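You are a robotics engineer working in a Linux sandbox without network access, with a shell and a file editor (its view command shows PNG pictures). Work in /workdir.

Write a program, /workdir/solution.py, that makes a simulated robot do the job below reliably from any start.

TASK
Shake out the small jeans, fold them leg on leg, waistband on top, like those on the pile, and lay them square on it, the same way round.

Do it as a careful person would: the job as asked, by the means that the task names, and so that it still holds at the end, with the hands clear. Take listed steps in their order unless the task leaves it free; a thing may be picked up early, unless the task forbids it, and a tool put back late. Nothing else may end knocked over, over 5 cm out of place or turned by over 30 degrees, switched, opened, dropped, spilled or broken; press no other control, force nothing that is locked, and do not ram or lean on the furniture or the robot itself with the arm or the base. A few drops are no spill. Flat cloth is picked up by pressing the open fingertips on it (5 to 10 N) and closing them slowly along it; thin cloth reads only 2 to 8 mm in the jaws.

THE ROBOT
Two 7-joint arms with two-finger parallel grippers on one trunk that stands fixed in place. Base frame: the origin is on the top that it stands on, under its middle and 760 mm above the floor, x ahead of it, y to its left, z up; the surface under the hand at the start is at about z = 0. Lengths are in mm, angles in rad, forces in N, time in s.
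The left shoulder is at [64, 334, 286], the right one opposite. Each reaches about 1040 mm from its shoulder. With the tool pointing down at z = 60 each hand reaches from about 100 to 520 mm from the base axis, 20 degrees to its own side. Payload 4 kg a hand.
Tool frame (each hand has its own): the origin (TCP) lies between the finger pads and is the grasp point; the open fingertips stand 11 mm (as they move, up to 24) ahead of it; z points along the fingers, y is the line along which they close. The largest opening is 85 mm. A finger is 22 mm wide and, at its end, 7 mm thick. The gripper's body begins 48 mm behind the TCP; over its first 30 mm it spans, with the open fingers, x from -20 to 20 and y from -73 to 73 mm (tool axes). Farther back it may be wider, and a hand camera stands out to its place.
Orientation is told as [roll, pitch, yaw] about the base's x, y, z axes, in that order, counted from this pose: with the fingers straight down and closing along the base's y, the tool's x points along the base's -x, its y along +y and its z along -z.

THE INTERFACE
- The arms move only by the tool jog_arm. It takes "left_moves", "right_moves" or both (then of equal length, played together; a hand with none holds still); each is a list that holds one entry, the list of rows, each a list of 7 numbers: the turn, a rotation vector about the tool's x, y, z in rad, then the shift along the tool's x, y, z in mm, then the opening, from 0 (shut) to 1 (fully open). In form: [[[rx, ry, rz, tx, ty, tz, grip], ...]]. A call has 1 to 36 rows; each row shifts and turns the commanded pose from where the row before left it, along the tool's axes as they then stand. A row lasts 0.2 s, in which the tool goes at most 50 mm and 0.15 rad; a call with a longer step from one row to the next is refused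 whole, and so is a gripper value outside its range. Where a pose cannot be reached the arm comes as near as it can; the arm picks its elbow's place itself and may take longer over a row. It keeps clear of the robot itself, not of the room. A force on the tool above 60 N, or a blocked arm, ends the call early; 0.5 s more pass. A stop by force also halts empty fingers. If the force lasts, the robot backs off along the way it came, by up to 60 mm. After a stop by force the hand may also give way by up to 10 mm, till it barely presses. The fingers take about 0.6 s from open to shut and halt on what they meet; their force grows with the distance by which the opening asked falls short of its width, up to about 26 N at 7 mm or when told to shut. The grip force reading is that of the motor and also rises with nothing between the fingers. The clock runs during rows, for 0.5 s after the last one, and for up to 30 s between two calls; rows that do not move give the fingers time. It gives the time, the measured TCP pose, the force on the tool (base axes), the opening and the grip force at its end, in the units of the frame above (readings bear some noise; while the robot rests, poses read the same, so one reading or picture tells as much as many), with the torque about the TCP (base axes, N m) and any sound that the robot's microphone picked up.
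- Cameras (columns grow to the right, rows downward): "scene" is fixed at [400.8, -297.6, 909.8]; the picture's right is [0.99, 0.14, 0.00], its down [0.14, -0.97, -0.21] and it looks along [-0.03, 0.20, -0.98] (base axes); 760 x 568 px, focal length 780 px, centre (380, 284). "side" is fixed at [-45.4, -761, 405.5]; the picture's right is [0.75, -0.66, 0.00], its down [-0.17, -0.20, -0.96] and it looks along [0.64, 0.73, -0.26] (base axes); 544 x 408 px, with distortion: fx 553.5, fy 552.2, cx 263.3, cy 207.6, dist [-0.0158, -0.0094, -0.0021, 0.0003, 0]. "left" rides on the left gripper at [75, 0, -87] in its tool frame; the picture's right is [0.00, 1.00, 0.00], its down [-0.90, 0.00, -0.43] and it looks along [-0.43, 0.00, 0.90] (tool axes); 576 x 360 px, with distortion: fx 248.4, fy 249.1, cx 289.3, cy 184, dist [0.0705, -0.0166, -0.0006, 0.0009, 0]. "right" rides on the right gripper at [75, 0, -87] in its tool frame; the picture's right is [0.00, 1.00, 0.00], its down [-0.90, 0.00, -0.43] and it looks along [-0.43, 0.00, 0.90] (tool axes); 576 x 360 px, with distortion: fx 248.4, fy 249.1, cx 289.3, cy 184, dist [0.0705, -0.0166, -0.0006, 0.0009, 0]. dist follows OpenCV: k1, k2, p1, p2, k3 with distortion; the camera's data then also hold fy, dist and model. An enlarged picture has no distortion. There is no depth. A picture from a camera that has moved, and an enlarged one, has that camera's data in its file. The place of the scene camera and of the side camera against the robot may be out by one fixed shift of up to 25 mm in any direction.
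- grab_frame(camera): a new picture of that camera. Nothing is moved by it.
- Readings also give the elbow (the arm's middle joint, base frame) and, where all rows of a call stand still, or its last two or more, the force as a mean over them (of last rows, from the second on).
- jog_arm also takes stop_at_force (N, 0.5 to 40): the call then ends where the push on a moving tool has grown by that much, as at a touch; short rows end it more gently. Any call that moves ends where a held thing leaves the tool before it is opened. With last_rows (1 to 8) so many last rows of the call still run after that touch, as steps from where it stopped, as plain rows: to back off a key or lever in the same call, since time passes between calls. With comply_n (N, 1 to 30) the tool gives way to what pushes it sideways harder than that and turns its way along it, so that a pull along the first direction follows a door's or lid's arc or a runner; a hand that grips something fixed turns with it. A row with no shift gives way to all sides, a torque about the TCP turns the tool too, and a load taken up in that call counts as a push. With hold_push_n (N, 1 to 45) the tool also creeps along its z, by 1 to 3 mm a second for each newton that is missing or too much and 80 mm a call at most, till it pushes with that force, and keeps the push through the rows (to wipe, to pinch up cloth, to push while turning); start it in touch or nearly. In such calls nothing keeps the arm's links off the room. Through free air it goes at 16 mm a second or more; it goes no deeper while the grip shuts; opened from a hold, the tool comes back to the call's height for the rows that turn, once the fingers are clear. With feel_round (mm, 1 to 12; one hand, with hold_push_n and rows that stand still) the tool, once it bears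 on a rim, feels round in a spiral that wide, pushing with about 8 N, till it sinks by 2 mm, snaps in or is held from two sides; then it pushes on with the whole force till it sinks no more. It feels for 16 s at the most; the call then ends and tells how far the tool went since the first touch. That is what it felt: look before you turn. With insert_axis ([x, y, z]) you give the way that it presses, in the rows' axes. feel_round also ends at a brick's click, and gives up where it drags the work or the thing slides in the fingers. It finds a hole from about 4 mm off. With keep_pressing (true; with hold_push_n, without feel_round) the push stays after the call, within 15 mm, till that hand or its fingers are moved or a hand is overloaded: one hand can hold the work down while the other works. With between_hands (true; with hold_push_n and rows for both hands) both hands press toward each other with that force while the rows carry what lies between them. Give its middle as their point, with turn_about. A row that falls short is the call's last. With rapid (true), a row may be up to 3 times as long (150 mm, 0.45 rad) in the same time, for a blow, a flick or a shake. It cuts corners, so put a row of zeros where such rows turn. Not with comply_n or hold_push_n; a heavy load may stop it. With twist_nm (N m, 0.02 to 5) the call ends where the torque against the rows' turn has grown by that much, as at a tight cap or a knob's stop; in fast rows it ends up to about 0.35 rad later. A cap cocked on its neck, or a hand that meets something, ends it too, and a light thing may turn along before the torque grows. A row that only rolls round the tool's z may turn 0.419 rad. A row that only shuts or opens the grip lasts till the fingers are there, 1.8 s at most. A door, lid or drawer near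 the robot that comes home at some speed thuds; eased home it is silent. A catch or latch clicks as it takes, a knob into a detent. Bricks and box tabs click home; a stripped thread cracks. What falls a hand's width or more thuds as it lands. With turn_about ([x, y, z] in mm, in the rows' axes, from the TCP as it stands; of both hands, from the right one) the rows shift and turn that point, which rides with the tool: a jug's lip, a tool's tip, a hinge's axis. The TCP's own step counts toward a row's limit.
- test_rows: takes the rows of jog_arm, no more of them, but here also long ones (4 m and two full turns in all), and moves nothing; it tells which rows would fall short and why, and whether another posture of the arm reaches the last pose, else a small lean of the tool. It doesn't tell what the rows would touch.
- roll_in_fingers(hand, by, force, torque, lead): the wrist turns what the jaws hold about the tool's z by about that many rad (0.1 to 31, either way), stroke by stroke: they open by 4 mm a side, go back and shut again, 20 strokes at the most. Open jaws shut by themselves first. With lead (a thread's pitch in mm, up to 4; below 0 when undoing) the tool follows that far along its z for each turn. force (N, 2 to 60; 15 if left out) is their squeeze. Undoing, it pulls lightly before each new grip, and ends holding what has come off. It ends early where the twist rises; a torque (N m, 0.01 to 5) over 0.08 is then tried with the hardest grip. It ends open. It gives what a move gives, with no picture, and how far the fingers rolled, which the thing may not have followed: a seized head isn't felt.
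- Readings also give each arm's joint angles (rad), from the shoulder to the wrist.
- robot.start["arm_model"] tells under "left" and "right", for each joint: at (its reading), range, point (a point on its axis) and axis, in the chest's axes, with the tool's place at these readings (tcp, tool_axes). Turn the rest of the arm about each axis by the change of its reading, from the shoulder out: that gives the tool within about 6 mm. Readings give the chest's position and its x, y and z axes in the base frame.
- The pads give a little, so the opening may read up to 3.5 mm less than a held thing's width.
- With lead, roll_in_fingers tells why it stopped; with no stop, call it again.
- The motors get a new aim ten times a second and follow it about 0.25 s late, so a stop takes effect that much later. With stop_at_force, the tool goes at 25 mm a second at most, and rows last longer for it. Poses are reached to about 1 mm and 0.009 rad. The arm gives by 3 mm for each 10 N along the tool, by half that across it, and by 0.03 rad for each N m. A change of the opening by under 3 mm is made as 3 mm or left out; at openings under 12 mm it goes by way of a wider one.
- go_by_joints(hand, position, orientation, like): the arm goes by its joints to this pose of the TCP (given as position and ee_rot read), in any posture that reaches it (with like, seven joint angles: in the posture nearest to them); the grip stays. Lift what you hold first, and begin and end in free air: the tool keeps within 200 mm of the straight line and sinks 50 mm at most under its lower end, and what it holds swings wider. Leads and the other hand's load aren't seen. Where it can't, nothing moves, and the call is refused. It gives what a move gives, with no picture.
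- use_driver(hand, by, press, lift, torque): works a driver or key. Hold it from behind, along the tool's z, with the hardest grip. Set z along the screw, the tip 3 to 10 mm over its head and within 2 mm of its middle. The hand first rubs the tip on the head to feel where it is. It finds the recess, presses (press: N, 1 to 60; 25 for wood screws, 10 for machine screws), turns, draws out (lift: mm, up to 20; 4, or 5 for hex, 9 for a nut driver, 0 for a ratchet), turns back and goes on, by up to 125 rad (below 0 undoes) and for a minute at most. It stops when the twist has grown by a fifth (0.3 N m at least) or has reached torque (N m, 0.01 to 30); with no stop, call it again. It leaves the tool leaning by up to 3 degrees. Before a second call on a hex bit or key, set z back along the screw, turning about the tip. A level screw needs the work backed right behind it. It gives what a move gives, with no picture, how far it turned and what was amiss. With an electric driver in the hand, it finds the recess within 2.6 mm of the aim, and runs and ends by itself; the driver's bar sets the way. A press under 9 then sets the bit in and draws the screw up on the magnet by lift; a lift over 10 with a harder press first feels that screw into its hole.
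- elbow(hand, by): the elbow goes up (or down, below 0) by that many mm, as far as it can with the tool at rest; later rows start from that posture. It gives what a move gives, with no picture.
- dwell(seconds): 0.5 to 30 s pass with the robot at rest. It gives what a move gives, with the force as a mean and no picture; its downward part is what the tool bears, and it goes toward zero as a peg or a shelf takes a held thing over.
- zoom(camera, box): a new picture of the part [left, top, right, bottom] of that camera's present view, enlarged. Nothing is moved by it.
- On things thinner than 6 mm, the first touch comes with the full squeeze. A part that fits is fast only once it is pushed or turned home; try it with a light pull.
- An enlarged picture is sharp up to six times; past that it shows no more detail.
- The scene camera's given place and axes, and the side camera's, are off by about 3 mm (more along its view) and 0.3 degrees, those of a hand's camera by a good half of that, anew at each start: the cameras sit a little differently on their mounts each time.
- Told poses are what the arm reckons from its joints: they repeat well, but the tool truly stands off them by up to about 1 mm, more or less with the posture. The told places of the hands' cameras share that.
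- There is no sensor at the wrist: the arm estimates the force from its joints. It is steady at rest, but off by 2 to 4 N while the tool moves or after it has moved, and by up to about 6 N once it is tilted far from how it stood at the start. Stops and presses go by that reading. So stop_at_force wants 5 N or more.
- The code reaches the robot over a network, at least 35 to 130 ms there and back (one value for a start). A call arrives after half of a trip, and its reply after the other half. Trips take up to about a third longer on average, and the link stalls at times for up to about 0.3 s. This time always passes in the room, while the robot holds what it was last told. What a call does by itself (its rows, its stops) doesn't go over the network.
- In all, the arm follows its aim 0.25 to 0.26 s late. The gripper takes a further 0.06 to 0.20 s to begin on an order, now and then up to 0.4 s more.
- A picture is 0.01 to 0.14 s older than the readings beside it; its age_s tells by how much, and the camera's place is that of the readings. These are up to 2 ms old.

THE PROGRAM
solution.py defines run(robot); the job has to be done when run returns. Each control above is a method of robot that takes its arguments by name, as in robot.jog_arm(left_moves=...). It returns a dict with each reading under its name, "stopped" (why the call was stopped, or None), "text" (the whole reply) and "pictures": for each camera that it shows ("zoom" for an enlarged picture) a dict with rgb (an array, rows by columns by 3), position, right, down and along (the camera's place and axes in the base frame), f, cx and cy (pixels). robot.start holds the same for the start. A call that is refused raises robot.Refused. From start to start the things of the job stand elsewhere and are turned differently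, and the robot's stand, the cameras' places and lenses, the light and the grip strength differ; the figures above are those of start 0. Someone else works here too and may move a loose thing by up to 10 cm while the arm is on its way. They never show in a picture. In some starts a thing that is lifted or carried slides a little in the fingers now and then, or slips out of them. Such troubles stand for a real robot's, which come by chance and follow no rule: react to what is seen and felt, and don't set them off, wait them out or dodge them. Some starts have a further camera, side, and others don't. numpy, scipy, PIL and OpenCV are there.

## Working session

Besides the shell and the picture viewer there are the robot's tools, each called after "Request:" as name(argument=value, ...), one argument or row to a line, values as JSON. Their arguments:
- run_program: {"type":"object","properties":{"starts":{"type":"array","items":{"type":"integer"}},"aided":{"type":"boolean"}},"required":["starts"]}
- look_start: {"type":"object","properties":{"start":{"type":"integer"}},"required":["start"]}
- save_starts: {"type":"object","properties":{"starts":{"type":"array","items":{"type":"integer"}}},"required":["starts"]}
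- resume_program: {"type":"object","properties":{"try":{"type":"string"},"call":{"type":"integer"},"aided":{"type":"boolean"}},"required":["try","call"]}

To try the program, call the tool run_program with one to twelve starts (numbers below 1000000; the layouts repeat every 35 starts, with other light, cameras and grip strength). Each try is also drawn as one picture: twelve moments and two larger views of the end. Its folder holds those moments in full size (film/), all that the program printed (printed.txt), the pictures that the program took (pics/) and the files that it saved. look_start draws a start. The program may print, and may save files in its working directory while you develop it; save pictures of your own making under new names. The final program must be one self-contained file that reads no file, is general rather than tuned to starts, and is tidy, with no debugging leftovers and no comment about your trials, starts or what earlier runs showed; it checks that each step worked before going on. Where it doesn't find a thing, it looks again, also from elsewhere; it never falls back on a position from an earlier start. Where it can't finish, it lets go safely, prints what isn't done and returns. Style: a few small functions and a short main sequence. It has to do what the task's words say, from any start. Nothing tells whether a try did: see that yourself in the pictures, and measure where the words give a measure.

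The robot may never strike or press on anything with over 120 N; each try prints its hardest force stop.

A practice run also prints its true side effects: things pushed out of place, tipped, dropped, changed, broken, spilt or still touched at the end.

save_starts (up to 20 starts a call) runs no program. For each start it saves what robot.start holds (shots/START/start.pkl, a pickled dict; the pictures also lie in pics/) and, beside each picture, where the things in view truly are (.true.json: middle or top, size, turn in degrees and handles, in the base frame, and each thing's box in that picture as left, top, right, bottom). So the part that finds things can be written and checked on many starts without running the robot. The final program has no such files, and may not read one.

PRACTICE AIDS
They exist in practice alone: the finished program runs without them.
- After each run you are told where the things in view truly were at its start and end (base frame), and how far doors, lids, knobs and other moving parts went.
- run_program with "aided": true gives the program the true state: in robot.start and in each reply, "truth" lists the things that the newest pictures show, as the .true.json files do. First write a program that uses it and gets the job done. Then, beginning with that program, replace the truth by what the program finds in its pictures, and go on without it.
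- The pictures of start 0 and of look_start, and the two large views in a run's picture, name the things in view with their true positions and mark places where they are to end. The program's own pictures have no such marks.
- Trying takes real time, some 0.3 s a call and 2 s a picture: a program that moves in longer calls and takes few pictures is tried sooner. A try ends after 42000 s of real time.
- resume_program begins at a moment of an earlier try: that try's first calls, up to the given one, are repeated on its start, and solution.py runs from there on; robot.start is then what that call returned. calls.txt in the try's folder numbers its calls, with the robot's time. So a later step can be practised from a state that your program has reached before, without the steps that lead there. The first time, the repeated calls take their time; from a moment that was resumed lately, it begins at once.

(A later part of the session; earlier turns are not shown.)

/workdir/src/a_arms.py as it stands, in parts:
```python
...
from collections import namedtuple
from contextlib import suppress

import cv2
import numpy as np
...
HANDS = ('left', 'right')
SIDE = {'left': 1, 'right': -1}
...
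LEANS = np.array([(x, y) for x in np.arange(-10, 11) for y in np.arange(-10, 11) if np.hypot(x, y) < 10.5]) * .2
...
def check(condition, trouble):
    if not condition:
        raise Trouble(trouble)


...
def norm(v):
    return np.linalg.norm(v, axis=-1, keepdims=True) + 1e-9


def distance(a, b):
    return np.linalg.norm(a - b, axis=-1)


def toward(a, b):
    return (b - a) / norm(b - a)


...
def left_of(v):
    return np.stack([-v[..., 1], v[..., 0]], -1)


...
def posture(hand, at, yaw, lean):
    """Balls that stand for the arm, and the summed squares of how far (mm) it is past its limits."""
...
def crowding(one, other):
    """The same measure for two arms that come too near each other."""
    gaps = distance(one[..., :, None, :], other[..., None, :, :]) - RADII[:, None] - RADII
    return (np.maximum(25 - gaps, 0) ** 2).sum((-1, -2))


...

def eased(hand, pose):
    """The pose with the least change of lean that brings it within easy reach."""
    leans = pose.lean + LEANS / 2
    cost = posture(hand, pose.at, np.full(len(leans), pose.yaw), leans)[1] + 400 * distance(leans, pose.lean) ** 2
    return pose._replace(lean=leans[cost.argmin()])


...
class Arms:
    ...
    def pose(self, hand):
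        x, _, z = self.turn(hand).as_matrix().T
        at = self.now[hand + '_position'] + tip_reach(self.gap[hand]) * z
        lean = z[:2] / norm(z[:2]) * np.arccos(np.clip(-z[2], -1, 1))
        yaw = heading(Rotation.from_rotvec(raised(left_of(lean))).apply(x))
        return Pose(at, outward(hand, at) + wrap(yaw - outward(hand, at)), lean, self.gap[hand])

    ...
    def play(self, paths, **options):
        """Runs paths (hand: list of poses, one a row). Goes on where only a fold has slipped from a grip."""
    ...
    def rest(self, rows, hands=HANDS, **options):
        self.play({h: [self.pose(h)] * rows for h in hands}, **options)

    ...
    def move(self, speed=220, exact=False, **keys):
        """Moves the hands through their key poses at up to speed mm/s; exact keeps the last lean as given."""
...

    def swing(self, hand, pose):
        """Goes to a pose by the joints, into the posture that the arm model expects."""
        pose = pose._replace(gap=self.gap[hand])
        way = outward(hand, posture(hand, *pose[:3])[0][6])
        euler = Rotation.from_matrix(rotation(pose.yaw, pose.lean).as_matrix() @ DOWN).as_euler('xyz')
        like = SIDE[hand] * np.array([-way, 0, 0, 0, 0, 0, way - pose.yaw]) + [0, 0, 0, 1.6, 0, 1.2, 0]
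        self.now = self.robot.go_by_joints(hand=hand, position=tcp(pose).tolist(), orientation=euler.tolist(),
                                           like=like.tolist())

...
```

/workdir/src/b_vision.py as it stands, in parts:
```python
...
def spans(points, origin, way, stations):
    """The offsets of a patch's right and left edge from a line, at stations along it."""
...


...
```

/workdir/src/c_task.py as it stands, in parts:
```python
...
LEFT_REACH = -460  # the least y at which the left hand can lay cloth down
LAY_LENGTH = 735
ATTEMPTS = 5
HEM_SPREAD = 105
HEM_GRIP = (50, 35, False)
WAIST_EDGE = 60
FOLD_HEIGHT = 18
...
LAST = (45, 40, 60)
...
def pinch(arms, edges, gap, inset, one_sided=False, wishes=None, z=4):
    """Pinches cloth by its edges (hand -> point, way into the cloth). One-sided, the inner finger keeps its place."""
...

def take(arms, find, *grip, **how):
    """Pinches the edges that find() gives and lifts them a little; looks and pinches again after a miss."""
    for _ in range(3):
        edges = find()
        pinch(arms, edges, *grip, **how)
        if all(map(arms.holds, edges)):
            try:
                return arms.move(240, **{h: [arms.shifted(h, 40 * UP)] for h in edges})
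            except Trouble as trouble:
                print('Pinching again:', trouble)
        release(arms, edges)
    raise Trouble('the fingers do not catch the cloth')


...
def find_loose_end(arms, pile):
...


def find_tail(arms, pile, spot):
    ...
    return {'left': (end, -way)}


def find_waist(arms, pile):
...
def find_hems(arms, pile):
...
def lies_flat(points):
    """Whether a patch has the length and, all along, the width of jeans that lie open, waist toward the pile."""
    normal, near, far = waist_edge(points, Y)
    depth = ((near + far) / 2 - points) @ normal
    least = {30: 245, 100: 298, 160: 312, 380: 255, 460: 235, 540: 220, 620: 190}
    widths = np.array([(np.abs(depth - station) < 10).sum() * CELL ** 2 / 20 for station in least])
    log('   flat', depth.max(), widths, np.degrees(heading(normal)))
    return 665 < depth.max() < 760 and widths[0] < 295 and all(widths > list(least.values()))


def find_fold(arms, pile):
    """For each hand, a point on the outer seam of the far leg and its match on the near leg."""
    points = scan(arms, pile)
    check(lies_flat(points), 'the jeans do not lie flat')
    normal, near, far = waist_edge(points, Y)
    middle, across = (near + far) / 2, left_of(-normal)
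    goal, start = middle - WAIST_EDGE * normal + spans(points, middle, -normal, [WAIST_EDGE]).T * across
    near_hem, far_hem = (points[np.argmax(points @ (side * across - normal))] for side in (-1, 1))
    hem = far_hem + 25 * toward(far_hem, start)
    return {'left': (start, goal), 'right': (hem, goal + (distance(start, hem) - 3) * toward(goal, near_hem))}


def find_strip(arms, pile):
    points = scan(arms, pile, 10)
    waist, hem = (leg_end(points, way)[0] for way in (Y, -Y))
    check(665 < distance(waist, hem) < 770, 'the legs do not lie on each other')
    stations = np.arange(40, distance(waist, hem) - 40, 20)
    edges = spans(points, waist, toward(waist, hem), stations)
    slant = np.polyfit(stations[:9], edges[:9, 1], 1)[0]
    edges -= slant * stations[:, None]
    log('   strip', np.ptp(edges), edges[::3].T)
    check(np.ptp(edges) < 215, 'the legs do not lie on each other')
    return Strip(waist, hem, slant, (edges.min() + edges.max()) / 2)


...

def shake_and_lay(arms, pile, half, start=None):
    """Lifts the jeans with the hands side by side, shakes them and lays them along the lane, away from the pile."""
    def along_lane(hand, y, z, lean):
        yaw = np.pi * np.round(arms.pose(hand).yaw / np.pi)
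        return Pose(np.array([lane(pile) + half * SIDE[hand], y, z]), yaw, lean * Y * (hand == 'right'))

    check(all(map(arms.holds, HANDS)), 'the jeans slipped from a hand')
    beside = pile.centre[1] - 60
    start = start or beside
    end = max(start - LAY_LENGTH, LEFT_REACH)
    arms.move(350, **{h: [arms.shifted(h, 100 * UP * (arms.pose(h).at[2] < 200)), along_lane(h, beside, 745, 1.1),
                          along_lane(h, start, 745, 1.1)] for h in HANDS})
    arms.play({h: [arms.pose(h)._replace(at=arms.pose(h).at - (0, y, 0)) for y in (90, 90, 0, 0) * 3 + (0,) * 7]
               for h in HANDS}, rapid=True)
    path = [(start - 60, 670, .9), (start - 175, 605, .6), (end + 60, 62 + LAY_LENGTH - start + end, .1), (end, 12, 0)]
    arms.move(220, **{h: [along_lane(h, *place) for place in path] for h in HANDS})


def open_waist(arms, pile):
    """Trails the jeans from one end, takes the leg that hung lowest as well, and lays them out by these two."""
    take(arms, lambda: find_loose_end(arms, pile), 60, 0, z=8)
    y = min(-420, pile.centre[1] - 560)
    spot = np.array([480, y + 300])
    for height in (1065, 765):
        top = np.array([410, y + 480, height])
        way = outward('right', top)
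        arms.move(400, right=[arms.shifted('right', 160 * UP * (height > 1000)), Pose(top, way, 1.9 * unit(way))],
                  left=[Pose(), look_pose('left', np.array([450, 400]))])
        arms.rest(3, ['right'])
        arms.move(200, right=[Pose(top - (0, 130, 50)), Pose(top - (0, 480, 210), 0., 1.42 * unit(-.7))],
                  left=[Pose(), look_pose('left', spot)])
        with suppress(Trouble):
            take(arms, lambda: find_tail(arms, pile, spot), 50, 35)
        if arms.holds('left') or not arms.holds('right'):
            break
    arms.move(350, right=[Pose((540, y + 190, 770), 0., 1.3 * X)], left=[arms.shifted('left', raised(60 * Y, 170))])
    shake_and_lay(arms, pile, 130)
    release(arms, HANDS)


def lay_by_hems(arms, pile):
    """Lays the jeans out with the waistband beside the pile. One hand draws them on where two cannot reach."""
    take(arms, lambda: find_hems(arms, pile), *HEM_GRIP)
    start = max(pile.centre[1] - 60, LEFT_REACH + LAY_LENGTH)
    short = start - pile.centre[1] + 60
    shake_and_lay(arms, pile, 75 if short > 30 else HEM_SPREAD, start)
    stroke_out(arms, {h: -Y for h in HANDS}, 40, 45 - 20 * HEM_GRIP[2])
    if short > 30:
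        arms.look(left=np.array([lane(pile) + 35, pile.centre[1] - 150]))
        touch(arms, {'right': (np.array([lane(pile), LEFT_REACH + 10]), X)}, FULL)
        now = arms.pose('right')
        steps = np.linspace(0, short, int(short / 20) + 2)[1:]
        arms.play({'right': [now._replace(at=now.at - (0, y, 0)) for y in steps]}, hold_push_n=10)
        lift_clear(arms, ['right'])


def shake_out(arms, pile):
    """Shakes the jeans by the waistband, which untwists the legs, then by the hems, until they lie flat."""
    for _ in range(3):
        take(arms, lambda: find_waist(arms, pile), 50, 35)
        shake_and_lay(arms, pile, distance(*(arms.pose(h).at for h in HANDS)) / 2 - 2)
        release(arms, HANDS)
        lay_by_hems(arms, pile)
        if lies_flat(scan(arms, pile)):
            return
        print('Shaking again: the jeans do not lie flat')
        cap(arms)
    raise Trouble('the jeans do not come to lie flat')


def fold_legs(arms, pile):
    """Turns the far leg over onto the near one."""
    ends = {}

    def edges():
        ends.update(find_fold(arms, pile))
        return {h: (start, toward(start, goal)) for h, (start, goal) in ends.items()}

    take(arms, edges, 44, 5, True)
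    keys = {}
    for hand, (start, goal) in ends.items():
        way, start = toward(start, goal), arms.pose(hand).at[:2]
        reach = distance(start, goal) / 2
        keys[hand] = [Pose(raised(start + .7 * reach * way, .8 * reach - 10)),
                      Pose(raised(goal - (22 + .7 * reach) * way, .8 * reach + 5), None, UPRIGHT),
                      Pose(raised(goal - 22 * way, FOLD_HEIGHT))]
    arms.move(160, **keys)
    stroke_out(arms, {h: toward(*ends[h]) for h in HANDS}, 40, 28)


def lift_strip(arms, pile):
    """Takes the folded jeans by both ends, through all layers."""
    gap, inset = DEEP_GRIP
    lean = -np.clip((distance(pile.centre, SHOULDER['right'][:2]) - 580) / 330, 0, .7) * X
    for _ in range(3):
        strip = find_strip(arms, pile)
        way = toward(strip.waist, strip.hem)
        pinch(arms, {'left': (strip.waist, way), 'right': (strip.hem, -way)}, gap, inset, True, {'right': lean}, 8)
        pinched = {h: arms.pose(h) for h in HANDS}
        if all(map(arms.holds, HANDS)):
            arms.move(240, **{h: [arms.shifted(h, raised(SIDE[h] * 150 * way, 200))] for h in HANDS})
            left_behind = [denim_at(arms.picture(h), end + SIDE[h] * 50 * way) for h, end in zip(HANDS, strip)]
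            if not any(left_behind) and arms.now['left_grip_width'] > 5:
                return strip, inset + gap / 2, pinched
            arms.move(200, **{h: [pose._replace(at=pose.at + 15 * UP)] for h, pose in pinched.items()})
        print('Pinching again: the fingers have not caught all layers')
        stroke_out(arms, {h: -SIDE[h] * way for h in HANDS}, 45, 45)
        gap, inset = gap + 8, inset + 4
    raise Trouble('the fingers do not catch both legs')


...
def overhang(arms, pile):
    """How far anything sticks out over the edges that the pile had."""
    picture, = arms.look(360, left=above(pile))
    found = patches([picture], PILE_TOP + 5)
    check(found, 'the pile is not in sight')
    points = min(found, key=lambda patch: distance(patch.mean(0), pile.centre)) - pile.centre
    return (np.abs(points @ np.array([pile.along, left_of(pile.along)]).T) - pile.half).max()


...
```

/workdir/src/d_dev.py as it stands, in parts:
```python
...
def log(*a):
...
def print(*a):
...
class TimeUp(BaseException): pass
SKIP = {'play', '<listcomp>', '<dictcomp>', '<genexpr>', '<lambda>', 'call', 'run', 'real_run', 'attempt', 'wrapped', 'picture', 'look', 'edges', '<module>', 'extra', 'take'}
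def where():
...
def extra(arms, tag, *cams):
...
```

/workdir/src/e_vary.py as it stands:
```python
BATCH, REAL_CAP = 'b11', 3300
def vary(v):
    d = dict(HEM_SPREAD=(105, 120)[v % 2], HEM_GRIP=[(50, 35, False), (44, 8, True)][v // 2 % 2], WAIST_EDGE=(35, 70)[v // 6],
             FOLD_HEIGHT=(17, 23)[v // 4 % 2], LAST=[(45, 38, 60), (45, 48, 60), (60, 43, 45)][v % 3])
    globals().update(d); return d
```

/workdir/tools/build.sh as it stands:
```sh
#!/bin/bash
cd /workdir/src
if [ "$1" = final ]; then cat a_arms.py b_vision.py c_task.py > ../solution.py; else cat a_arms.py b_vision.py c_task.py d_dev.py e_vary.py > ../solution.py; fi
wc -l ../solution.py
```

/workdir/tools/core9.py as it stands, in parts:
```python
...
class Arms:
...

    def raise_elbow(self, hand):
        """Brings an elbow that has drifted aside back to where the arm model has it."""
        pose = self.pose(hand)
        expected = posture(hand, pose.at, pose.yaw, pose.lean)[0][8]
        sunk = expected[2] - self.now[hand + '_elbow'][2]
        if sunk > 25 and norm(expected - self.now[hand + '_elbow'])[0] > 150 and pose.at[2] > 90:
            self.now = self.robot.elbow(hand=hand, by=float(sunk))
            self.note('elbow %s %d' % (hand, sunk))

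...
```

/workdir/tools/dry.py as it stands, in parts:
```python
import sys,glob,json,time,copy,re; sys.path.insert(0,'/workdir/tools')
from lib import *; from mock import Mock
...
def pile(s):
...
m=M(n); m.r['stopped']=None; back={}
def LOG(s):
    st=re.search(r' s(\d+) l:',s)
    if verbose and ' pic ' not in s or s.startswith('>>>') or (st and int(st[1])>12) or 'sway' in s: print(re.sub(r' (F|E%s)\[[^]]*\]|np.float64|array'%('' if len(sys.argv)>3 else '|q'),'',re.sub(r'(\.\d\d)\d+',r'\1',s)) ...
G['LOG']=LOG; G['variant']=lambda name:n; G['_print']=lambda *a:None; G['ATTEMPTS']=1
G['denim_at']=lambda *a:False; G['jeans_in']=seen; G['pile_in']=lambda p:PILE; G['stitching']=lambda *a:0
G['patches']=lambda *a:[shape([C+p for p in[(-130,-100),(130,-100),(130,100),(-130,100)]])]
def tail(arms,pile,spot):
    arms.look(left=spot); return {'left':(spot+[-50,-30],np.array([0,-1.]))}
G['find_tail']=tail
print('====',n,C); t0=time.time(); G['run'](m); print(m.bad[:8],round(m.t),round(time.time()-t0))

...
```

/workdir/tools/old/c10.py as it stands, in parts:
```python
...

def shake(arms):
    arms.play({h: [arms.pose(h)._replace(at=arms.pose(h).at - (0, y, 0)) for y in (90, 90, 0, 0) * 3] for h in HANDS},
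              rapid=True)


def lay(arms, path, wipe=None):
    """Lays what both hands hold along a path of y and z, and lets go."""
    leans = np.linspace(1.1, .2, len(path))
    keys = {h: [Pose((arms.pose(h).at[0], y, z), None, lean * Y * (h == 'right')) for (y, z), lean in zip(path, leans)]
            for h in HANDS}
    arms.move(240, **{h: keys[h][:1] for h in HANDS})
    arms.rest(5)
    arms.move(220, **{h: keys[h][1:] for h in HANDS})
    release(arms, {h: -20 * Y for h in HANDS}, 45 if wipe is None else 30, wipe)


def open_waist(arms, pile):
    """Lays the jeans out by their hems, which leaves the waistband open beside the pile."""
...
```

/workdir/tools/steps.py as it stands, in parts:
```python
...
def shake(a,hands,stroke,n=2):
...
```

View /workdir/viz/a.png

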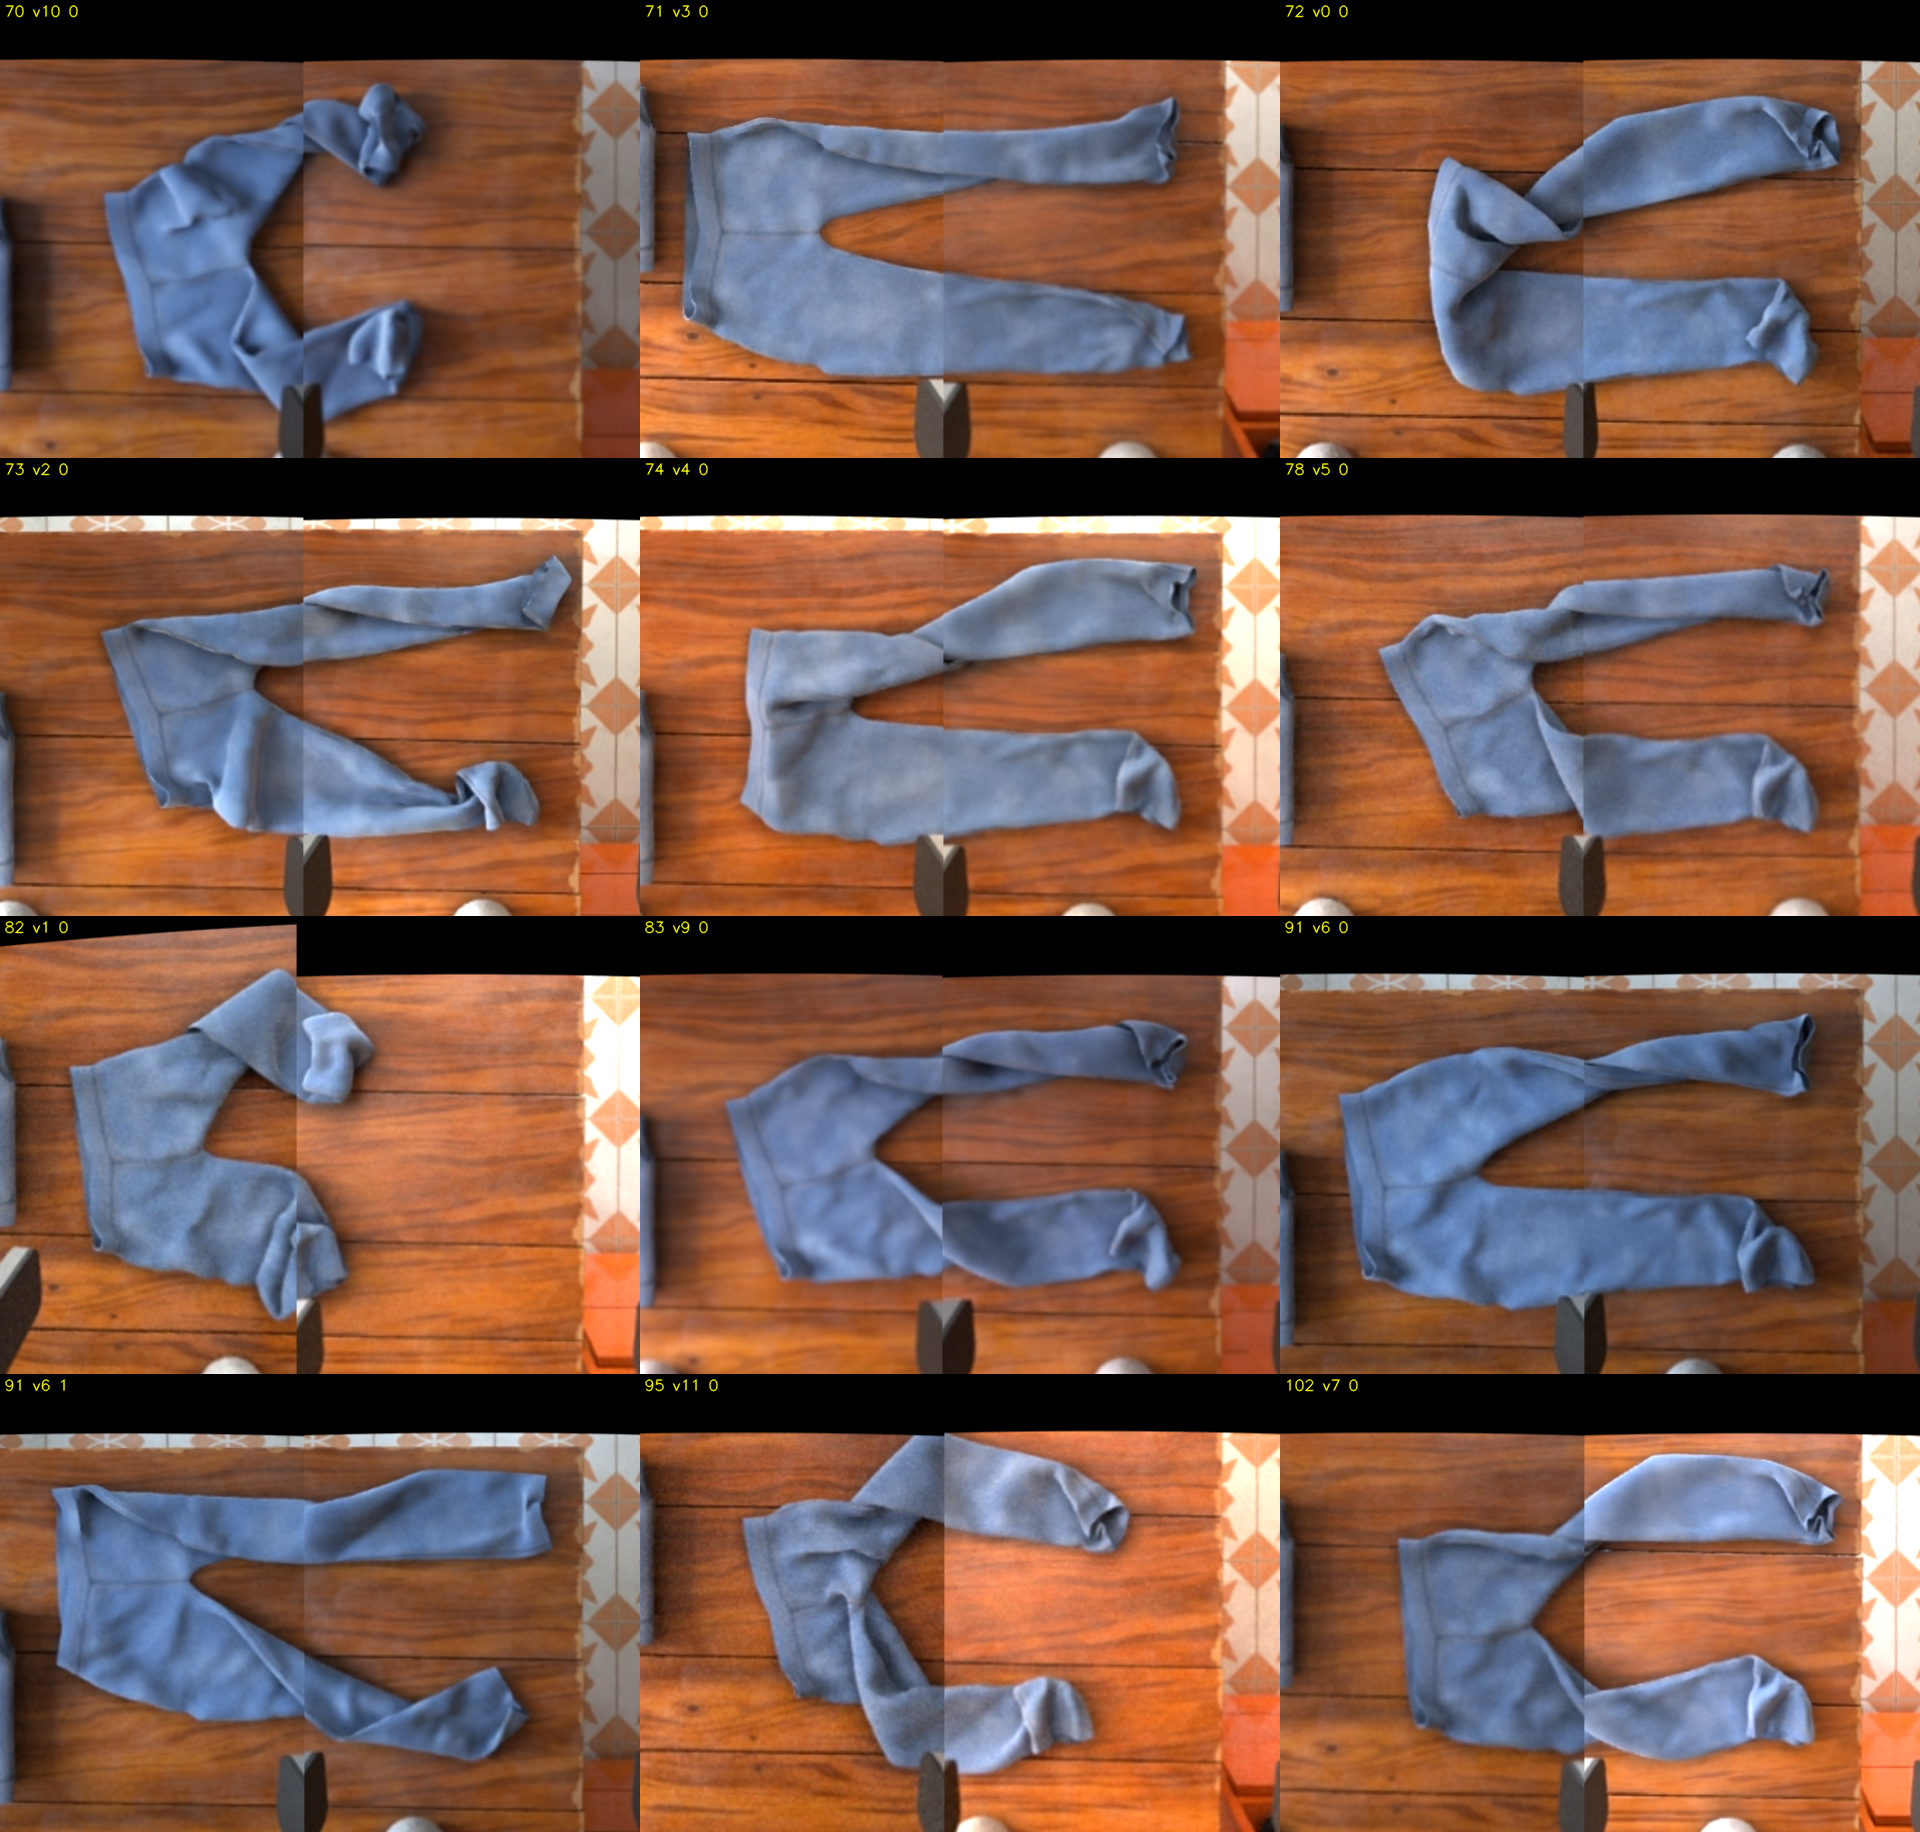

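```bash
cd /workdir; cp src/c_task.py tools/old/c11.py; python3 - <<'E'
p='src/a_arms.py'; s=open(p).read()
s=s.replace('''    def swing(self, hand, pose):''','''    def raise_elbow(self, hand):
        """Brings an elbow that has drifted sideways back to the top, where the arm model has it."""
        top, elbow = posture(hand, *self.pose(hand)[:3])[0][9], self.now[hand + '_elbow']
        if distance(top, elbow) > 80:
            with suppress(self.robot.Refused):
                self.now = self.robot.elbow(hand=hand, by=float(max(top[2] - elbow[2], 0) + 20))

    def swing(self, hand, pose):''')
open(p,'w').write(s)
p='src/c_task.py'; s=open(p).read()
s=s.replace('''LAY_LENGTH = 735''','LAY_LENGTH = 730')
s=s.replace('''HEM_GRIP = (50, 35, False)
''','''SHAKE = [(0, 90, 0, 0)]
TAUT = 3
''')
s=s.replace('''def take(arms, find, *grip, **how):
    """Pinches the edges that find() gives and lifts them a little; looks and pinches again after a miss."""
    for _ in range(3):
        edges = find()
        pinch(arms, edges, *grip, **how)''','''def beyond(pile, points):
    """How far points lie outside the pile."""
    return (np.abs((points - pile.centre) @ np.array([pile.along, left_of(pile.along)]).T) - pile.half).max(-1)


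def clear_inset(pile, edges, gap, inset):
    """An inset, no less than the one given, at which the open fingers miss the pile."""
    insets = np.arange(inset, inset + 60, 3)
    clear = np.all([beyond(pile, at + insets[:, None] * way) > gap / 2 + 35 for at, way in edges.values()], 0)
    check(clear.any(), 'the jeans lie against the pile')
    return insets[clear][0]


def take(arms, pile, find, gap=50, inset=35, **how):
    """Pinches the edges that find() gives and lifts them a little; looks and pinches again after a miss."""
    for _ in range(3):
        edges = find(arms, pile)
        pinch(arms, edges, gap, clear_inset(pile, edges, gap, inset), **how)''')
s=s.replace('''    stations = np.arange(40, distance(waist, hem) - 40, 20)
    edges = spans(points, waist, toward(waist, hem), stations)
    slant = np.polyfit(stations[:9], edges[:9, 1], 1)[0]
    edges -= slant * stations[:, None]
    log('   strip', np.ptp(edges), edges[::3].T)
    check(np.ptp(edges) < 215, 'the legs do not lie on each other')
''','''    stations = np.arange(20, 520, 20)[:, None]
    edges = spans(points, waist, toward(waist, hem), stations[:, 0])
    slant = min(np.arange(0, .1, .01), key=lambda s: abs(np.ptp(edges - s * stations) - 2 * pile.half[1] + 8))
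    edges -= slant * stations
    log('   strip', np.ptp(edges), edges[::3].T)
    check(np.ptp(edges) < 225, 'the legs do not lie on each other')
''')
s=s.replace("check(665 < distance(waist, hem) < 770","check(645 < distance(waist, hem) < 770")
s=s.replace("(distance(start, hem) - 3) * toward","(distance(start, hem) + TAUT) * toward")
s=s.replace('''    beside = pile.centre[1] - 60
''','''    beside = pile.centre[1] - 70
''')
s=s.replace('''    arms.play({h: [arms.pose(h)._replace(at=arms.pose(h).at - (0, y, 0)) for y in (90, 90, 0, 0) * 3 + (0,) * 7]
               for h in HANDS}, rapid=True)
    path = [(start - 60, 670, .9), (start - 175, 605, .6), (end + 60, 62 + LAY_LENGTH - start + end, .1), (end, 12, 0)]
    arms.move(220, **{h: [along_lane(h, *place) for place in path] for h in HANDS})
''','''    arms.play({h: [arms.pose(h)._replace(at=arms.pose(h).at + (x, -y - SIDE[h] * anti, z)) for x, y, z, anti in SHAKE + [(0, 0, 0, 0)] * 8]
               for h in HANDS}, rapid=True)
    extra(arms, 'hang', 'side')
    last = np.array([end + 60, 62 + LAY_LENGTH - start + end, .1])
    bend = np.array([start - 175, 605, .6])
    for path in ([(start - 60, 670, .9), bend, (bend + last) / 2], [last, (end, 12, 0)]):
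        arms.move(220, **{h: [along_lane(h, *place) for place in path] for h in HANDS})
        arms.raise_elbow('right')
''')
s=s.replace("take(arms, lambda: find_loose_end(arms, pile), 60, 0, z=8)","take(arms, pile, find_loose_end, 60, 0, z=8)")
s=s.replace("take(arms, lambda: find_tail(arms, pile, spot), 50, 35)","take(arms, pile, partial(find_tail, spot=spot))")
s=s.replace("take(arms, lambda: find_hems(arms, pile), *HEM_GRIP)","take(arms, pile, find_hems)")
s=s.replace("take(arms, lambda: find_waist(arms, pile), 50, 35)","take(arms, pile, find_waist)")
s=s.replace('''    start = max(pile.centre[1] - 60, LEFT_REACH + LAY_LENGTH)
    short = start - pile.centre[1] + 60''','''    start = max(pile.centre[1] - 70, LEFT_REACH + LAY_LENGTH)
    short = start - pile.centre[1] + 70''')
s=s.replace("40, 45 - 20 * HEM_GRIP[2])","40, 40)")
s=s.replace('''    def edges():
        ends''','''    def edges(*_):
        ends''').replace("take(arms, edges, 44, 5, True)","take(arms, pile, edges, 44, 5, one_sided=True)")
s=s.replace('''        pinch(arms, {'left': (strip.waist, way), 'right': (strip.hem, -way)}, gap, inset, True, {'right': lean}, 8)''','''        edges = {'left': (strip.waist, way), 'right': (strip.hem, -way)}
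        inset = clear_inset(pile, edges, gap, inset)
        pinch(arms, edges, gap, inset, True, {'right': lean}, 8)''')
s=s.replace('''    points = min(found, key=lambda patch: distance(patch.mean(0), pile.centre)) - pile.centre
    return (np.abs(points @ np.array([pile.along, left_of(pile.along)]).T) - pile.half).max()''','''    return beyond(pile, min(found, key=lambda patch: distance(patch.mean(0), pile.centre))).max()''')
s=s.replace('''    return 665 < depth.max() < 760 and widths[0] < 295 and all(widths > list(least.values()))''','''    return 655 < depth.max() < 760 and widths[0] < 305 and all(widths > .8 * np.array(list(least.values())))''')
open(p,'w').write(s)
p='src/a_arms.py'; s=open(p).read()
s=s.replace("from contextlib import suppress\n","from contextlib import suppress\nfrom functools import partial\n")
open(p,'w').write(s)
p='src/d_dev.py'; s=open(p).read()
s=s.replace("'extra', 'take'}","'extra', 'take'}")
open(p,'w').write(s)
open('src/e_vary.py','w').write('''BATCH, REAL_CAP = 'b12', 3900
O = (0, 0, 0, 0)
SHAKES = [[(0, 145, 0, 0), O] * 8,
          [(0, 145, 0, 0), (0, 75, 0, 0), O] * 6,
          [(0, 60, 120, 0), O] * 5 + [(0, 145, 0, 0), (0, 145, 0, 0), O, O] * 3,
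          [(0, 70, 0, 60), (0, 70, 0, -60)] * 5 + [O] + [(0, 145, 0, 0), O] * 3 + [(90, 0, 0, 0), (90, 0, 0, 0), O, O] * 2]
def vary(v):
    d = dict(WAIST_EDGE=(40, 85)[v // 6], FOLD_HEIGHT=18, TAUT=(0, 6)[v // 3 % 2], LAST=[(45, 38, 60), (45, 48, 60), (60, 43, 45)][v % 3])
    globals().update(d, SHAKE=SHAKES[v % 4]); return d, 'shake', v % 4
''')
E
sed -i 's/def tail(arms,pile,spot):/def tail(arms,pile,spot=None):/' tools/dry.py; tools/build.sh; for n in 0 1 2 3 12 25 6 23; do python3 tools/dry.py $n | cut -c1-400; done
```

```text
971 ../solution.py
==== 0 [325. 164.]
   sway {'left': (-0.29),'right': (15.25)} {'left': ([-6.75e-11,-9.97e-10]),'right': ([-6.75e-11,-9.97e-10])}
>>> The jeans lie on the pile and stick out by 0 mm.
[(52.4, 'left', 0, 39, [0.8, 0.5, -0.3, 0.1, 0.6, 1.7, -0.6]), (52.4, 'left', 2, 38, [0.8, 0.5, -0.3, 0.1, 0.6, 1.7, -0.6]), (52.4, 'left', 4, 38, [0.8, 0.5, -0.3, 0.1, 0.6, 1.7, -0.6]), (52.4, 'left', 6, 37, [0.8, 0.5, -0.4, 0.1, 0.7, 1.7, -0.6]), (52.4, 'left', 8, 36, [0.8, 0.5, -0.4, 0.1, 0.7, 1.7, -0.6]), (52.4, 'left', 10, 36, [0.8, 0.5, -0.4, 0.1, 0.7, 1.7, -0.6]), (52.4, 'left', 12, 35, [0.
   elbow left wall gap 341.0 at 36.0
   elbow right wall gap 296.0 at 174.0 wardrobe 122.0 at 64.0
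==== 1 [475. 414.]
   sway {'left': (-2.45),'right': (2.26)} {'left': ([0.01,0.15]),'right': ([0.06,0.67])}
>>> The jeans lie on the pile and stick out by 0 mm.
[] 190 5
   elbow left wall gap 191.0 at 36.0
   elbow right wall gap 127.0 at 58.0 wardrobe 71.0 at 65.0
==== 2 [425. 464.]
   sway {'left': (-2.47),'right': (5.74)} {'left': ([0.01,0.15]),'right': ([0.06,0.67])}
>>> The jeans lie on the pile and stick out by 0 mm.
[(52.6, 'left', 0, 279, [-0.2, 0.6, 0.1, 0.1, -0.5, 2.0, -0.4]), (52.6, 'left', 2, 298, [-0.4, 0.7, 0.2, 0.1, -0.9, 2.0, -0.8]), (52.6, 'left', 4, 496, [-0.7, 1.1, 0.2, 0.1, -1.4, 2.0, -1.7]), (52.6, 'left', 6, 631, [-2.2, -0.4, -1.0, 0.5, -0.7, 1.8, -2.4]), (52.6, 'left', 8, 276, [-0.0, 0.6, -0.1, 0.1, -0.0, 2.0, -0.0]), (52.6, 'right', 0, 133, [-2.2, -0.6, -2.4, 0.1, -1.1, 1.5, -1.5]), (52.6, 'r
   elbow left wall gap 191.0 at 84.0
   elbow right wall gap 183.0 at 36.0 wardrobe 48.0 at 125.0
==== 3 [275. 414.]
   sway {'left': (-2.58),'right': (6.47)} {'left': ([0.01,0.15]),'right': ([0.05,0.57])}
>>> The jeans lie on the pile and stick out by 0 mm.
[] 195 6
   elbow left wall gap 391.0 at 36.0
   elbow right wall gap 322.0 at 60.0 wardrobe 191.0 at 31.0
==== 12 [425.  64.]
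#34 [60.9/3] open_waist.shake_and_lay.move s41 l:[530,-291,471] w7 L[29,-32] Y0 r:[270,-291,471] w7 L[0,2] Y0 
#50 [90.4/4] shake_out.shake_and_lay.move s15 l:[492,-291,471] w7 L[22,-33] Y0 r:[308,-290,472] w7 L[3,10] Y-0 
   sway {'left': (-2.33),'right': (5.20)} {'left': ([-6.75e-11,-9.97e-10]),'right': ([-6.75e-11,-9.97e-10])}
>>> The jeans lie on the pile and stick out by 0 mm.
[(53.0, 'left', 0, 157, [1.0, 0.7, -0.1, 0.1, 0.4, 1.8, -0.7]), (53.0, 'left', 2, 166, [0.9, 0.7, 0.1, 0.1, 0.2, 1.8, -0.7]), (53.0, 'left', 4, 164, [0.9, 0.7, 0.3, 0.1, -0.1, 1.8, -0.8]), (53.0, 'left', 6, 141, [0.8, 0.6, 0.6, 0.1, -0.4, 1.8, -0.9]), (53.0, 'left', 8, 98, [0.8, 0.6, 0.9, 0.1, -0.8, 1.7, -0.9]), (53.0, 'left', 10, 63, [0.8, 0.6, 1.3, 0.1, -1.2, 1.6, -0.9]), (53.0, 'left', 12, 69, 
   elbow left wall gap 235.0 at 36.0
   elbow right wall gap 185.0 at 58.0 wardrobe 314.0 at 156.0
==== 25 [475. 214.]
   sway {'left': (3.99e-08),'right': (0.84)} {'left': ([-6.74e-11,-9.97e-10]),'right': ([0.02,0.31])}
>>> The jeans lie on the pile and stick out by 0 mm.
[] 199 5
   elbow left wall gap 191.0 at 36.0
   elbow right wall gap 135.0 at 36.0 wardrobe 197.0 at 125.0
==== 6 [487.  98.]
#34 [62.3/2] open_waist.shake_and_lay.move s27 l:[530,-273,454] w7 L[26,-29] Y0 r:[270,-274,454] w7 L[-2,2] Y0 
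>>> Starting again: the jeans lie against the pile
>>> Not done: the jeans are not folded and stacked.
[(53.0, 'left', 0, 384, [0.7, 0.8, -0.1, 0.1, 0.2, 2.0, -0.4]), (53.0, 'left', 2, 379, [0.6, 0.8, 0.2, 0.1, -0.2, 2.0, -0.8]), (53.0, 'left', 4, 379, [0.4, 0.8, 0.4, 0.1, -0.6, 2.0, -1.2]), (53.0, 'left', 6, 422, [0.1, 0.9, 0.5, 0.1, -1.1, 2.0, -1.9]), (53.0, 'left', 8, 173, [0.5, 0.4, -0.9, 0.1, 0.8, 1.6, -1.1]), (53.0, 'left', 10, 72, [1.0, 0.6, -0.7, 0.1, 1.0, 1.7, -0.6]), (53.0, 'left', 11, 75
   elbow left wall gap 173.0 at 36.0
   elbow right wall gap 136.0 at 36.0 wardrobe 182.0 at 62.0
==== 23 [225. 164.]
#34 [62.5/2] open_waist.shake_and_lay.move s27 l:[480,-240,421] w7 L[19,-20] Y0 r:[220,-241,421] w7 L[-9,-2] Y0 
   sway {'left': (-0.25),'right': (17.35)} {'left': ([-6.64e-11,-9.97e-10]),'right': ([-6.64e-11,-9.97e-10])}
>>> The jeans lie on the pile and stick out by 0 mm.
[(52.4, 'left', 11, 24, [0.9, 0.5, -0.7, 0.1, 1.1, 1.8, -0.7]), (52.4, 'left', 13, 24, [0.9, 0.5, -0.8, 0.1, 1.1, 1.8, -0.7]), (52.4, 'left', 15, 24, [0.9, 0.5, -0.8, 0.1, 1.1, 1.8, -0.7]), (83.9, 'left', 11, 23, [1.0, 0.4, -0.7, 0.1, 1.0, 1.9, -0.7]), (83.9, 'left', 13, 22, [1.0, 0.4, -0.7, 0.1, 1.1, 1.9, -0.7]), (83.9, 'left', 15, 22, [1.0, 0.4, -0.8, 0.1, 1.1, 1.9, -0.7])] 204 6
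   elbow left wall gap 441.0 at 36.0
   elbow right wall gap 356.0 at 60.0 wardrobe 371.0 at 160.0
```

```bash
cd /workdir; python3 - <<'E'
p='src/c_task.py'; s=open(p).read()
s=s.replace('''    arms.play({h: [arms.pose(h)._replace(at=arms.pose(h).at + (x, -y - SIDE[h] * anti, z)) for x, y, z, anti in SHAKE + [(0, 0, 0, 0)] * 8]
               for h in HANDS}, rapid=True)
''','''    shake(arms, start)
''')
s=s.replace('''def shake_and_lay(''','''def shake(arms, start):
    paths = {}
    for hand in HANDS:
        rest, paths[hand] = arms.pose(hand), []
        for x, y, z, anti in SHAKE + [(0, 0, 0, 0)] * 8:
            pose = rest._replace(at=rest.at + (x, -y - SIDE[hand] * anti, z))
            lean = eased(hand, pose).lean if x or y or z else rest.lean
            last = (paths[hand] or [rest])[-1].lean
            paths[hand].append(pose._replace(lean=last + (lean - last) * min(1, .42 / norm(lean - last)[0])))
    log('   crowd', max(np.sqrt(crowding(posture('left', *a[:3])[0], posture('right', *b[:3])[0])) for a, b in zip(*paths.values())))
    arms.play(paths, rapid=True)


def shake_and_lay(''')
open(p,'w').write(s)
p='src/e_vary.py'; s=open(p).read()
s=s.replace('145','135').replace('(0, 75, 0, 0)','(0, 70, 0, 0)').replace('(0, 60, 120, 0)','(0, 30, 125, 0)')
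open(p,'w').write(s)
p='tools/dry.py'; s=open(p).read()
s=s.replace("or 'sway' in s","or 'sway' in s or ('crowd' in s and float(s.split()[-1])>10)").replace("G['variant']=lambda name:n;","G['variant']=lambda name:int(os.environ.get('V',n));").replace("import sys,","import os,sys,").replace("print(m.bad[:8]","print([b[:4] for b in m.bad[:8]]")
open(p,'w').write(s)
E
tools/build.sh; for n in 0 1 2 3 12 25 23; do for v in 0 2 3; do V=$v python3 tools/dry.py $n | grep -vE 'sway|elbow|lie on' | cut -c1-200; done; done
```

```text
983 ../solution.py
==== 0 [325. 164.]
[] 199 5
==== 0 [325. 164.]
[] 202 5
==== 0 [325. 164.]
   crowd 91.4
   crowd 91.8
[] 204 5
==== 1 [475. 414.]
   crowd 12.5
[] 189 5
==== 1 [475. 414.]
   crowd 60.9
   crowd 29.3
[] 193 5
==== 1 [475. 414.]
   crowd 42.8
   crowd 75.6
   crowd 52.4
[] 195 6
==== 2 [425. 464.]
   crowd 13.0
[] 189 6
==== 2 [425. 464.]
   crowd 18.6
   crowd 38.3
[] 193 6
==== 2 [425. 464.]
   crowd 29.8
   crowd 61.0
   crowd 38.4
[] 195 6
==== 3 [275. 414.]
   crowd 12.5
[] 189 6
==== 3 [275. 414.]
   crowd 60.9
   crowd 29.3
[] 193 6
==== 3 [275. 414.]
   crowd 42.6
   crowd 75.6
   crowd 52.4
[] 195 6
==== 12 [425.  64.]
#34 [60.9/2] open_waist.shake_and_lay.move s41 l:[530,-291,471] w7 L[29,-32] Y0 r:[270,-291,471] w7 L[0,2] Y0 
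#50 [90.4/4] shake_out.shake_and_lay.move s15 l:[492,-291,471] w7 L[23,-33] Y0 r:[308,-291,471] w7 L[3,10] Y0 
[(53.0, 'right', 0, 6)] 200 7
==== 12 [425.  64.]
#34 [62.1/2] open_waist.shake_and_lay.move s41 l:[530,-291,471] w7 L[29,-32] Y-0 r:[270,-291,471] w7 L[0,2] Y0 
#50 [92.8/4] shake_out.shake_and_lay.move s15 l:[492,-291,471] w7 L[22,-33] Y0 r:[308,-290,472] w7 L[3,10] Y0 
[(53.0, 'right', 10, 3), (83.5, 'right', 10, 4)] 204 7
==== 12 [425.  64.]
#34 [62.7/2] open_waist.shake_and_lay.move s41 l:[530,-291,471] w7 L[29,-32] Y0 r:[270,-291,471] w7 L[0,2] Y0 
   crowd 61.8
#50 [94.0/4] shake_out.shake_and_lay.move s15 l:[492,-291,471] w7 L[22,-33] Y-0 r:[308,-290,472] w7 L[3,10] Y-0 
   crowd 112.4
[(53.0, 'right', 1, 5)] 206 8
==== 25 [475. 214.]
[] 198 7
==== 25 [475. 214.]
[] 201 7
==== 25 [475. 214.]
   crowd 32.8
   crowd 98.9
   crowd 114.3
[] 203 6
==== 23 [225. 164.]
#34 [60.8/2] open_waist.shake_and_lay.move s27 l:[480,-240,421] w7 L[19,-20] Y0 r:[220,-240,421] w7 L[-9,-2] Y0 
[] 199 8
==== 23 [225. 164.]
#34 [61.9/2] open_waist.shake_and_lay.move s27 l:[480,-240,421] w7 L[19,-20] Y0 r:[220,-241,421] w7 L[-9,-2] Y-0 
[] 202 6
==== 23 [225. 164.]
#34 [62.5/2] open_waist.shake_and_lay.move s27 l:[480,-241,421] w7 L[19,-20] Y0 r:[220,-240,421] w7 L[-9,-3] Y0 
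   crowd 81.6
   crowd 110.6
[] 204 6
```

```bash
cd /workdir; python3 - <<'E'
p='src/c_task.py'; s=open(p).read()
a=s.index('def shake(arms'); b=s.index('def shake_and_lay(')
s=s[:a]+'''def shake(arms):
    """Jerks both hands to and fro, then lets the jeans come to rest."""
    rest = {h: arms.pose(h) for h in HANDS}
    rows = [rest]
    for offset in SHAKE + [(0, 0, 0)] * 8:
        row = {h: pose._replace(at=pose.at + offset) for h, pose in rest.items()}
        for hand, other in (HANDS[::-1], HANDS) * any(offset):
            row[hand] = eased(hand, row[hand], posture(other, *row[other][:3])[0])
        for hand, last in rows[-1].items():
            step = row[hand].lean - last.lean
            row[hand] = row[hand]._replace(lean=last.lean + step * min(1, .42 / norm(step)[0]))
        rows.append(row)
    log('   crowd', max(np.sqrt(crowding(*(posture(h, *row[h][:3])[0] for h in HANDS))) for row in rows))
    arms.play({h: [row[h] for row in rows[1:]] for h in HANDS}, rapid=True)


'''+s[b:]
s=s.replace("shake(arms, start)","shake(arms)")
open(p,'w').write(s)
p='src/a_arms.py'; s=open(p).read()
s=s.replace('''def eased(hand, pose):
    """The pose with the least change of lean that brings it within easy reach."""
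    leans = pose.lean + LEANS / 2
    cost = posture(hand, pose.at, np.full(len(leans), pose.yaw), leans)[1] + 400 * distance(leans, pose.lean) ** 2
''','''def eased(hand, pose, other=np.inf):
    """The pose with the least change of lean that brings it within easy reach and clear of the other arm's balls."""
    leans = pose.lean + LEANS / 2
    balls, cost = posture(hand, pose.at, np.full(len(leans), pose.yaw), leans)
    cost += 400 * distance(leans, pose.lean) ** 2 + crowding(balls, other + 0 * balls[0])
''')
open(p,'w').write(s)
open('src/e_vary.py','w').write('''BATCH, REAL_CAP = 'b12', 3900
O = (0, 0, 0)
SHAKES = [[(0, -135, 0), O] * 8,
          [(0, -135, 0), (0, -70, 0), O] * 6,
          [(0, -30, 125), O] * 5 + [(0, -135, 0), (0, -135, 0), O, O] * 3,
          [(100, 0, 0), O] * 4 + [(0, -135, 0), O] * 3 + [(0, -135, 0), (0, -70, 0), O] * 2 + [(0, -30, 125), O] * 3]
def vary(v):
    d = dict(WAIST_EDGE=(40, 85)[v // 6], FOLD_HEIGHT=18, TAUT=(0, 6)[v // 3 % 2], LAST=[(45, 38, 60), (45, 48, 60), (60, 43, 45)][v % 3])
    globals().update(d, SHAKE=SHAKES[v % 4]); return d, 'shake', v % 4
''')
E
tools/build.sh; for n in 0 1 2 12 25; do for v in 1 2 3; do V=$v python3 tools/dry.py $n | grep -vE 'sway|elbow|lie on' | cut -c1-200; done; done
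```

```text
987 ../solution.py
==== 0 [325. 164.]
[] 200 6
==== 0 [325. 164.]
[] 202 7
==== 0 [325. 164.]
[] 205 6
==== 1 [475. 414.]
[] 190 6
==== 1 [475. 414.]
[] 193 6
==== 1 [475. 414.]
[] 195 6
==== 2 [425. 464.]
[] 191 6
==== 2 [425. 464.]
[(83.9, 'left', 0, 48), (83.9, 'left', 2, 40), (83.9, 'left', 4, 37), (83.9, 'left', 6, 35), (83.9, 'left', 8, 35)] 193 6
==== 2 [425. 464.]
[(84.7, 'left', 20, 47), (84.7, 'left', 22, 43), (84.7, 'left', 24, 53), (92.0, 'left', 10, 14), (92.0, 'left', 11, 36), (92.0, 'left', 12, 59), (92.0, 'left', 13, 82), (92.0, 'left', 14, 105)] 195 7
==== 12 [425.  64.]
#34 [61.3/2] open_waist.shake_and_lay.move s41 l:[530,-291,471] w7 L[29,-32] Y0 r:[270,-291,471] w7 L[0,2] Y0 
#50 [91.2/4] shake_out.shake_and_lay.move s15 l:[492,-291,471] w7 L[22,-33] Y0 r:[308,-290,472] w7 L[3,10] Y-0 
[(53.0, 'right', 0, 6)] 201 7
==== 12 [425.  64.]
#34 [62.1/3] open_waist.shake_and_lay.move s41 l:[530,-291,471] w7 L[29,-32] Y-0 r:[270,-291,471] w7 L[0,2] Y0 
#50 [92.8/5] shake_out.shake_and_lay.move s15 l:[492,-291,471] w7 L[22,-33] Y0 r:[308,-290,472] w7 L[3,10] Y0 
[(53.0, 'right', 10, 3), (83.5, 'right', 10, 4)] 204 8
==== 12 [425.  64.]
#34 [62.9/2] open_waist.shake_and_lay.move s41 l:[530,-291,471] w7 L[29,-32] Y-0 r:[270,-291,471] w7 L[0,2] Y0 
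#50 [94.4/4] shake_out.shake_and_lay.move s15 l:[492,-291,471] w7 L[22,-33] Y0 r:[308,-290,472] w7 L[3,10] Y0 
[(53.0, 'right', 8, 6)] 206 7
==== 25 [475. 214.]
[] 199 6
==== 25 [475. 214.]
[] 201 6
==== 25 [475. 214.]
[] 204 6
```

```bash
cd /workdir; sed -i 's/(0, -30, 125)/(0, -30, 110)/g' src/e_vary.py; tools/build.sh; V=3 python3 tools/dry.py 8 | cut -c1-200; rm -rf var/b12_*
```

```text
987 ../solution.py
==== 8 [325. 464.]
   sway {'left': (-2.47),'right': (5.21)} {'left': ([0.01,0.15]),'right': ([0.06,0.67])}
>>> The jeans lie on the pile and stick out by 0 mm.
[] 195 5
   elbow left wall gap 341.0 at 36.0
   elbow right wall gap 267.0 at 60.0 wardrobe 123.0 at 31.0
```

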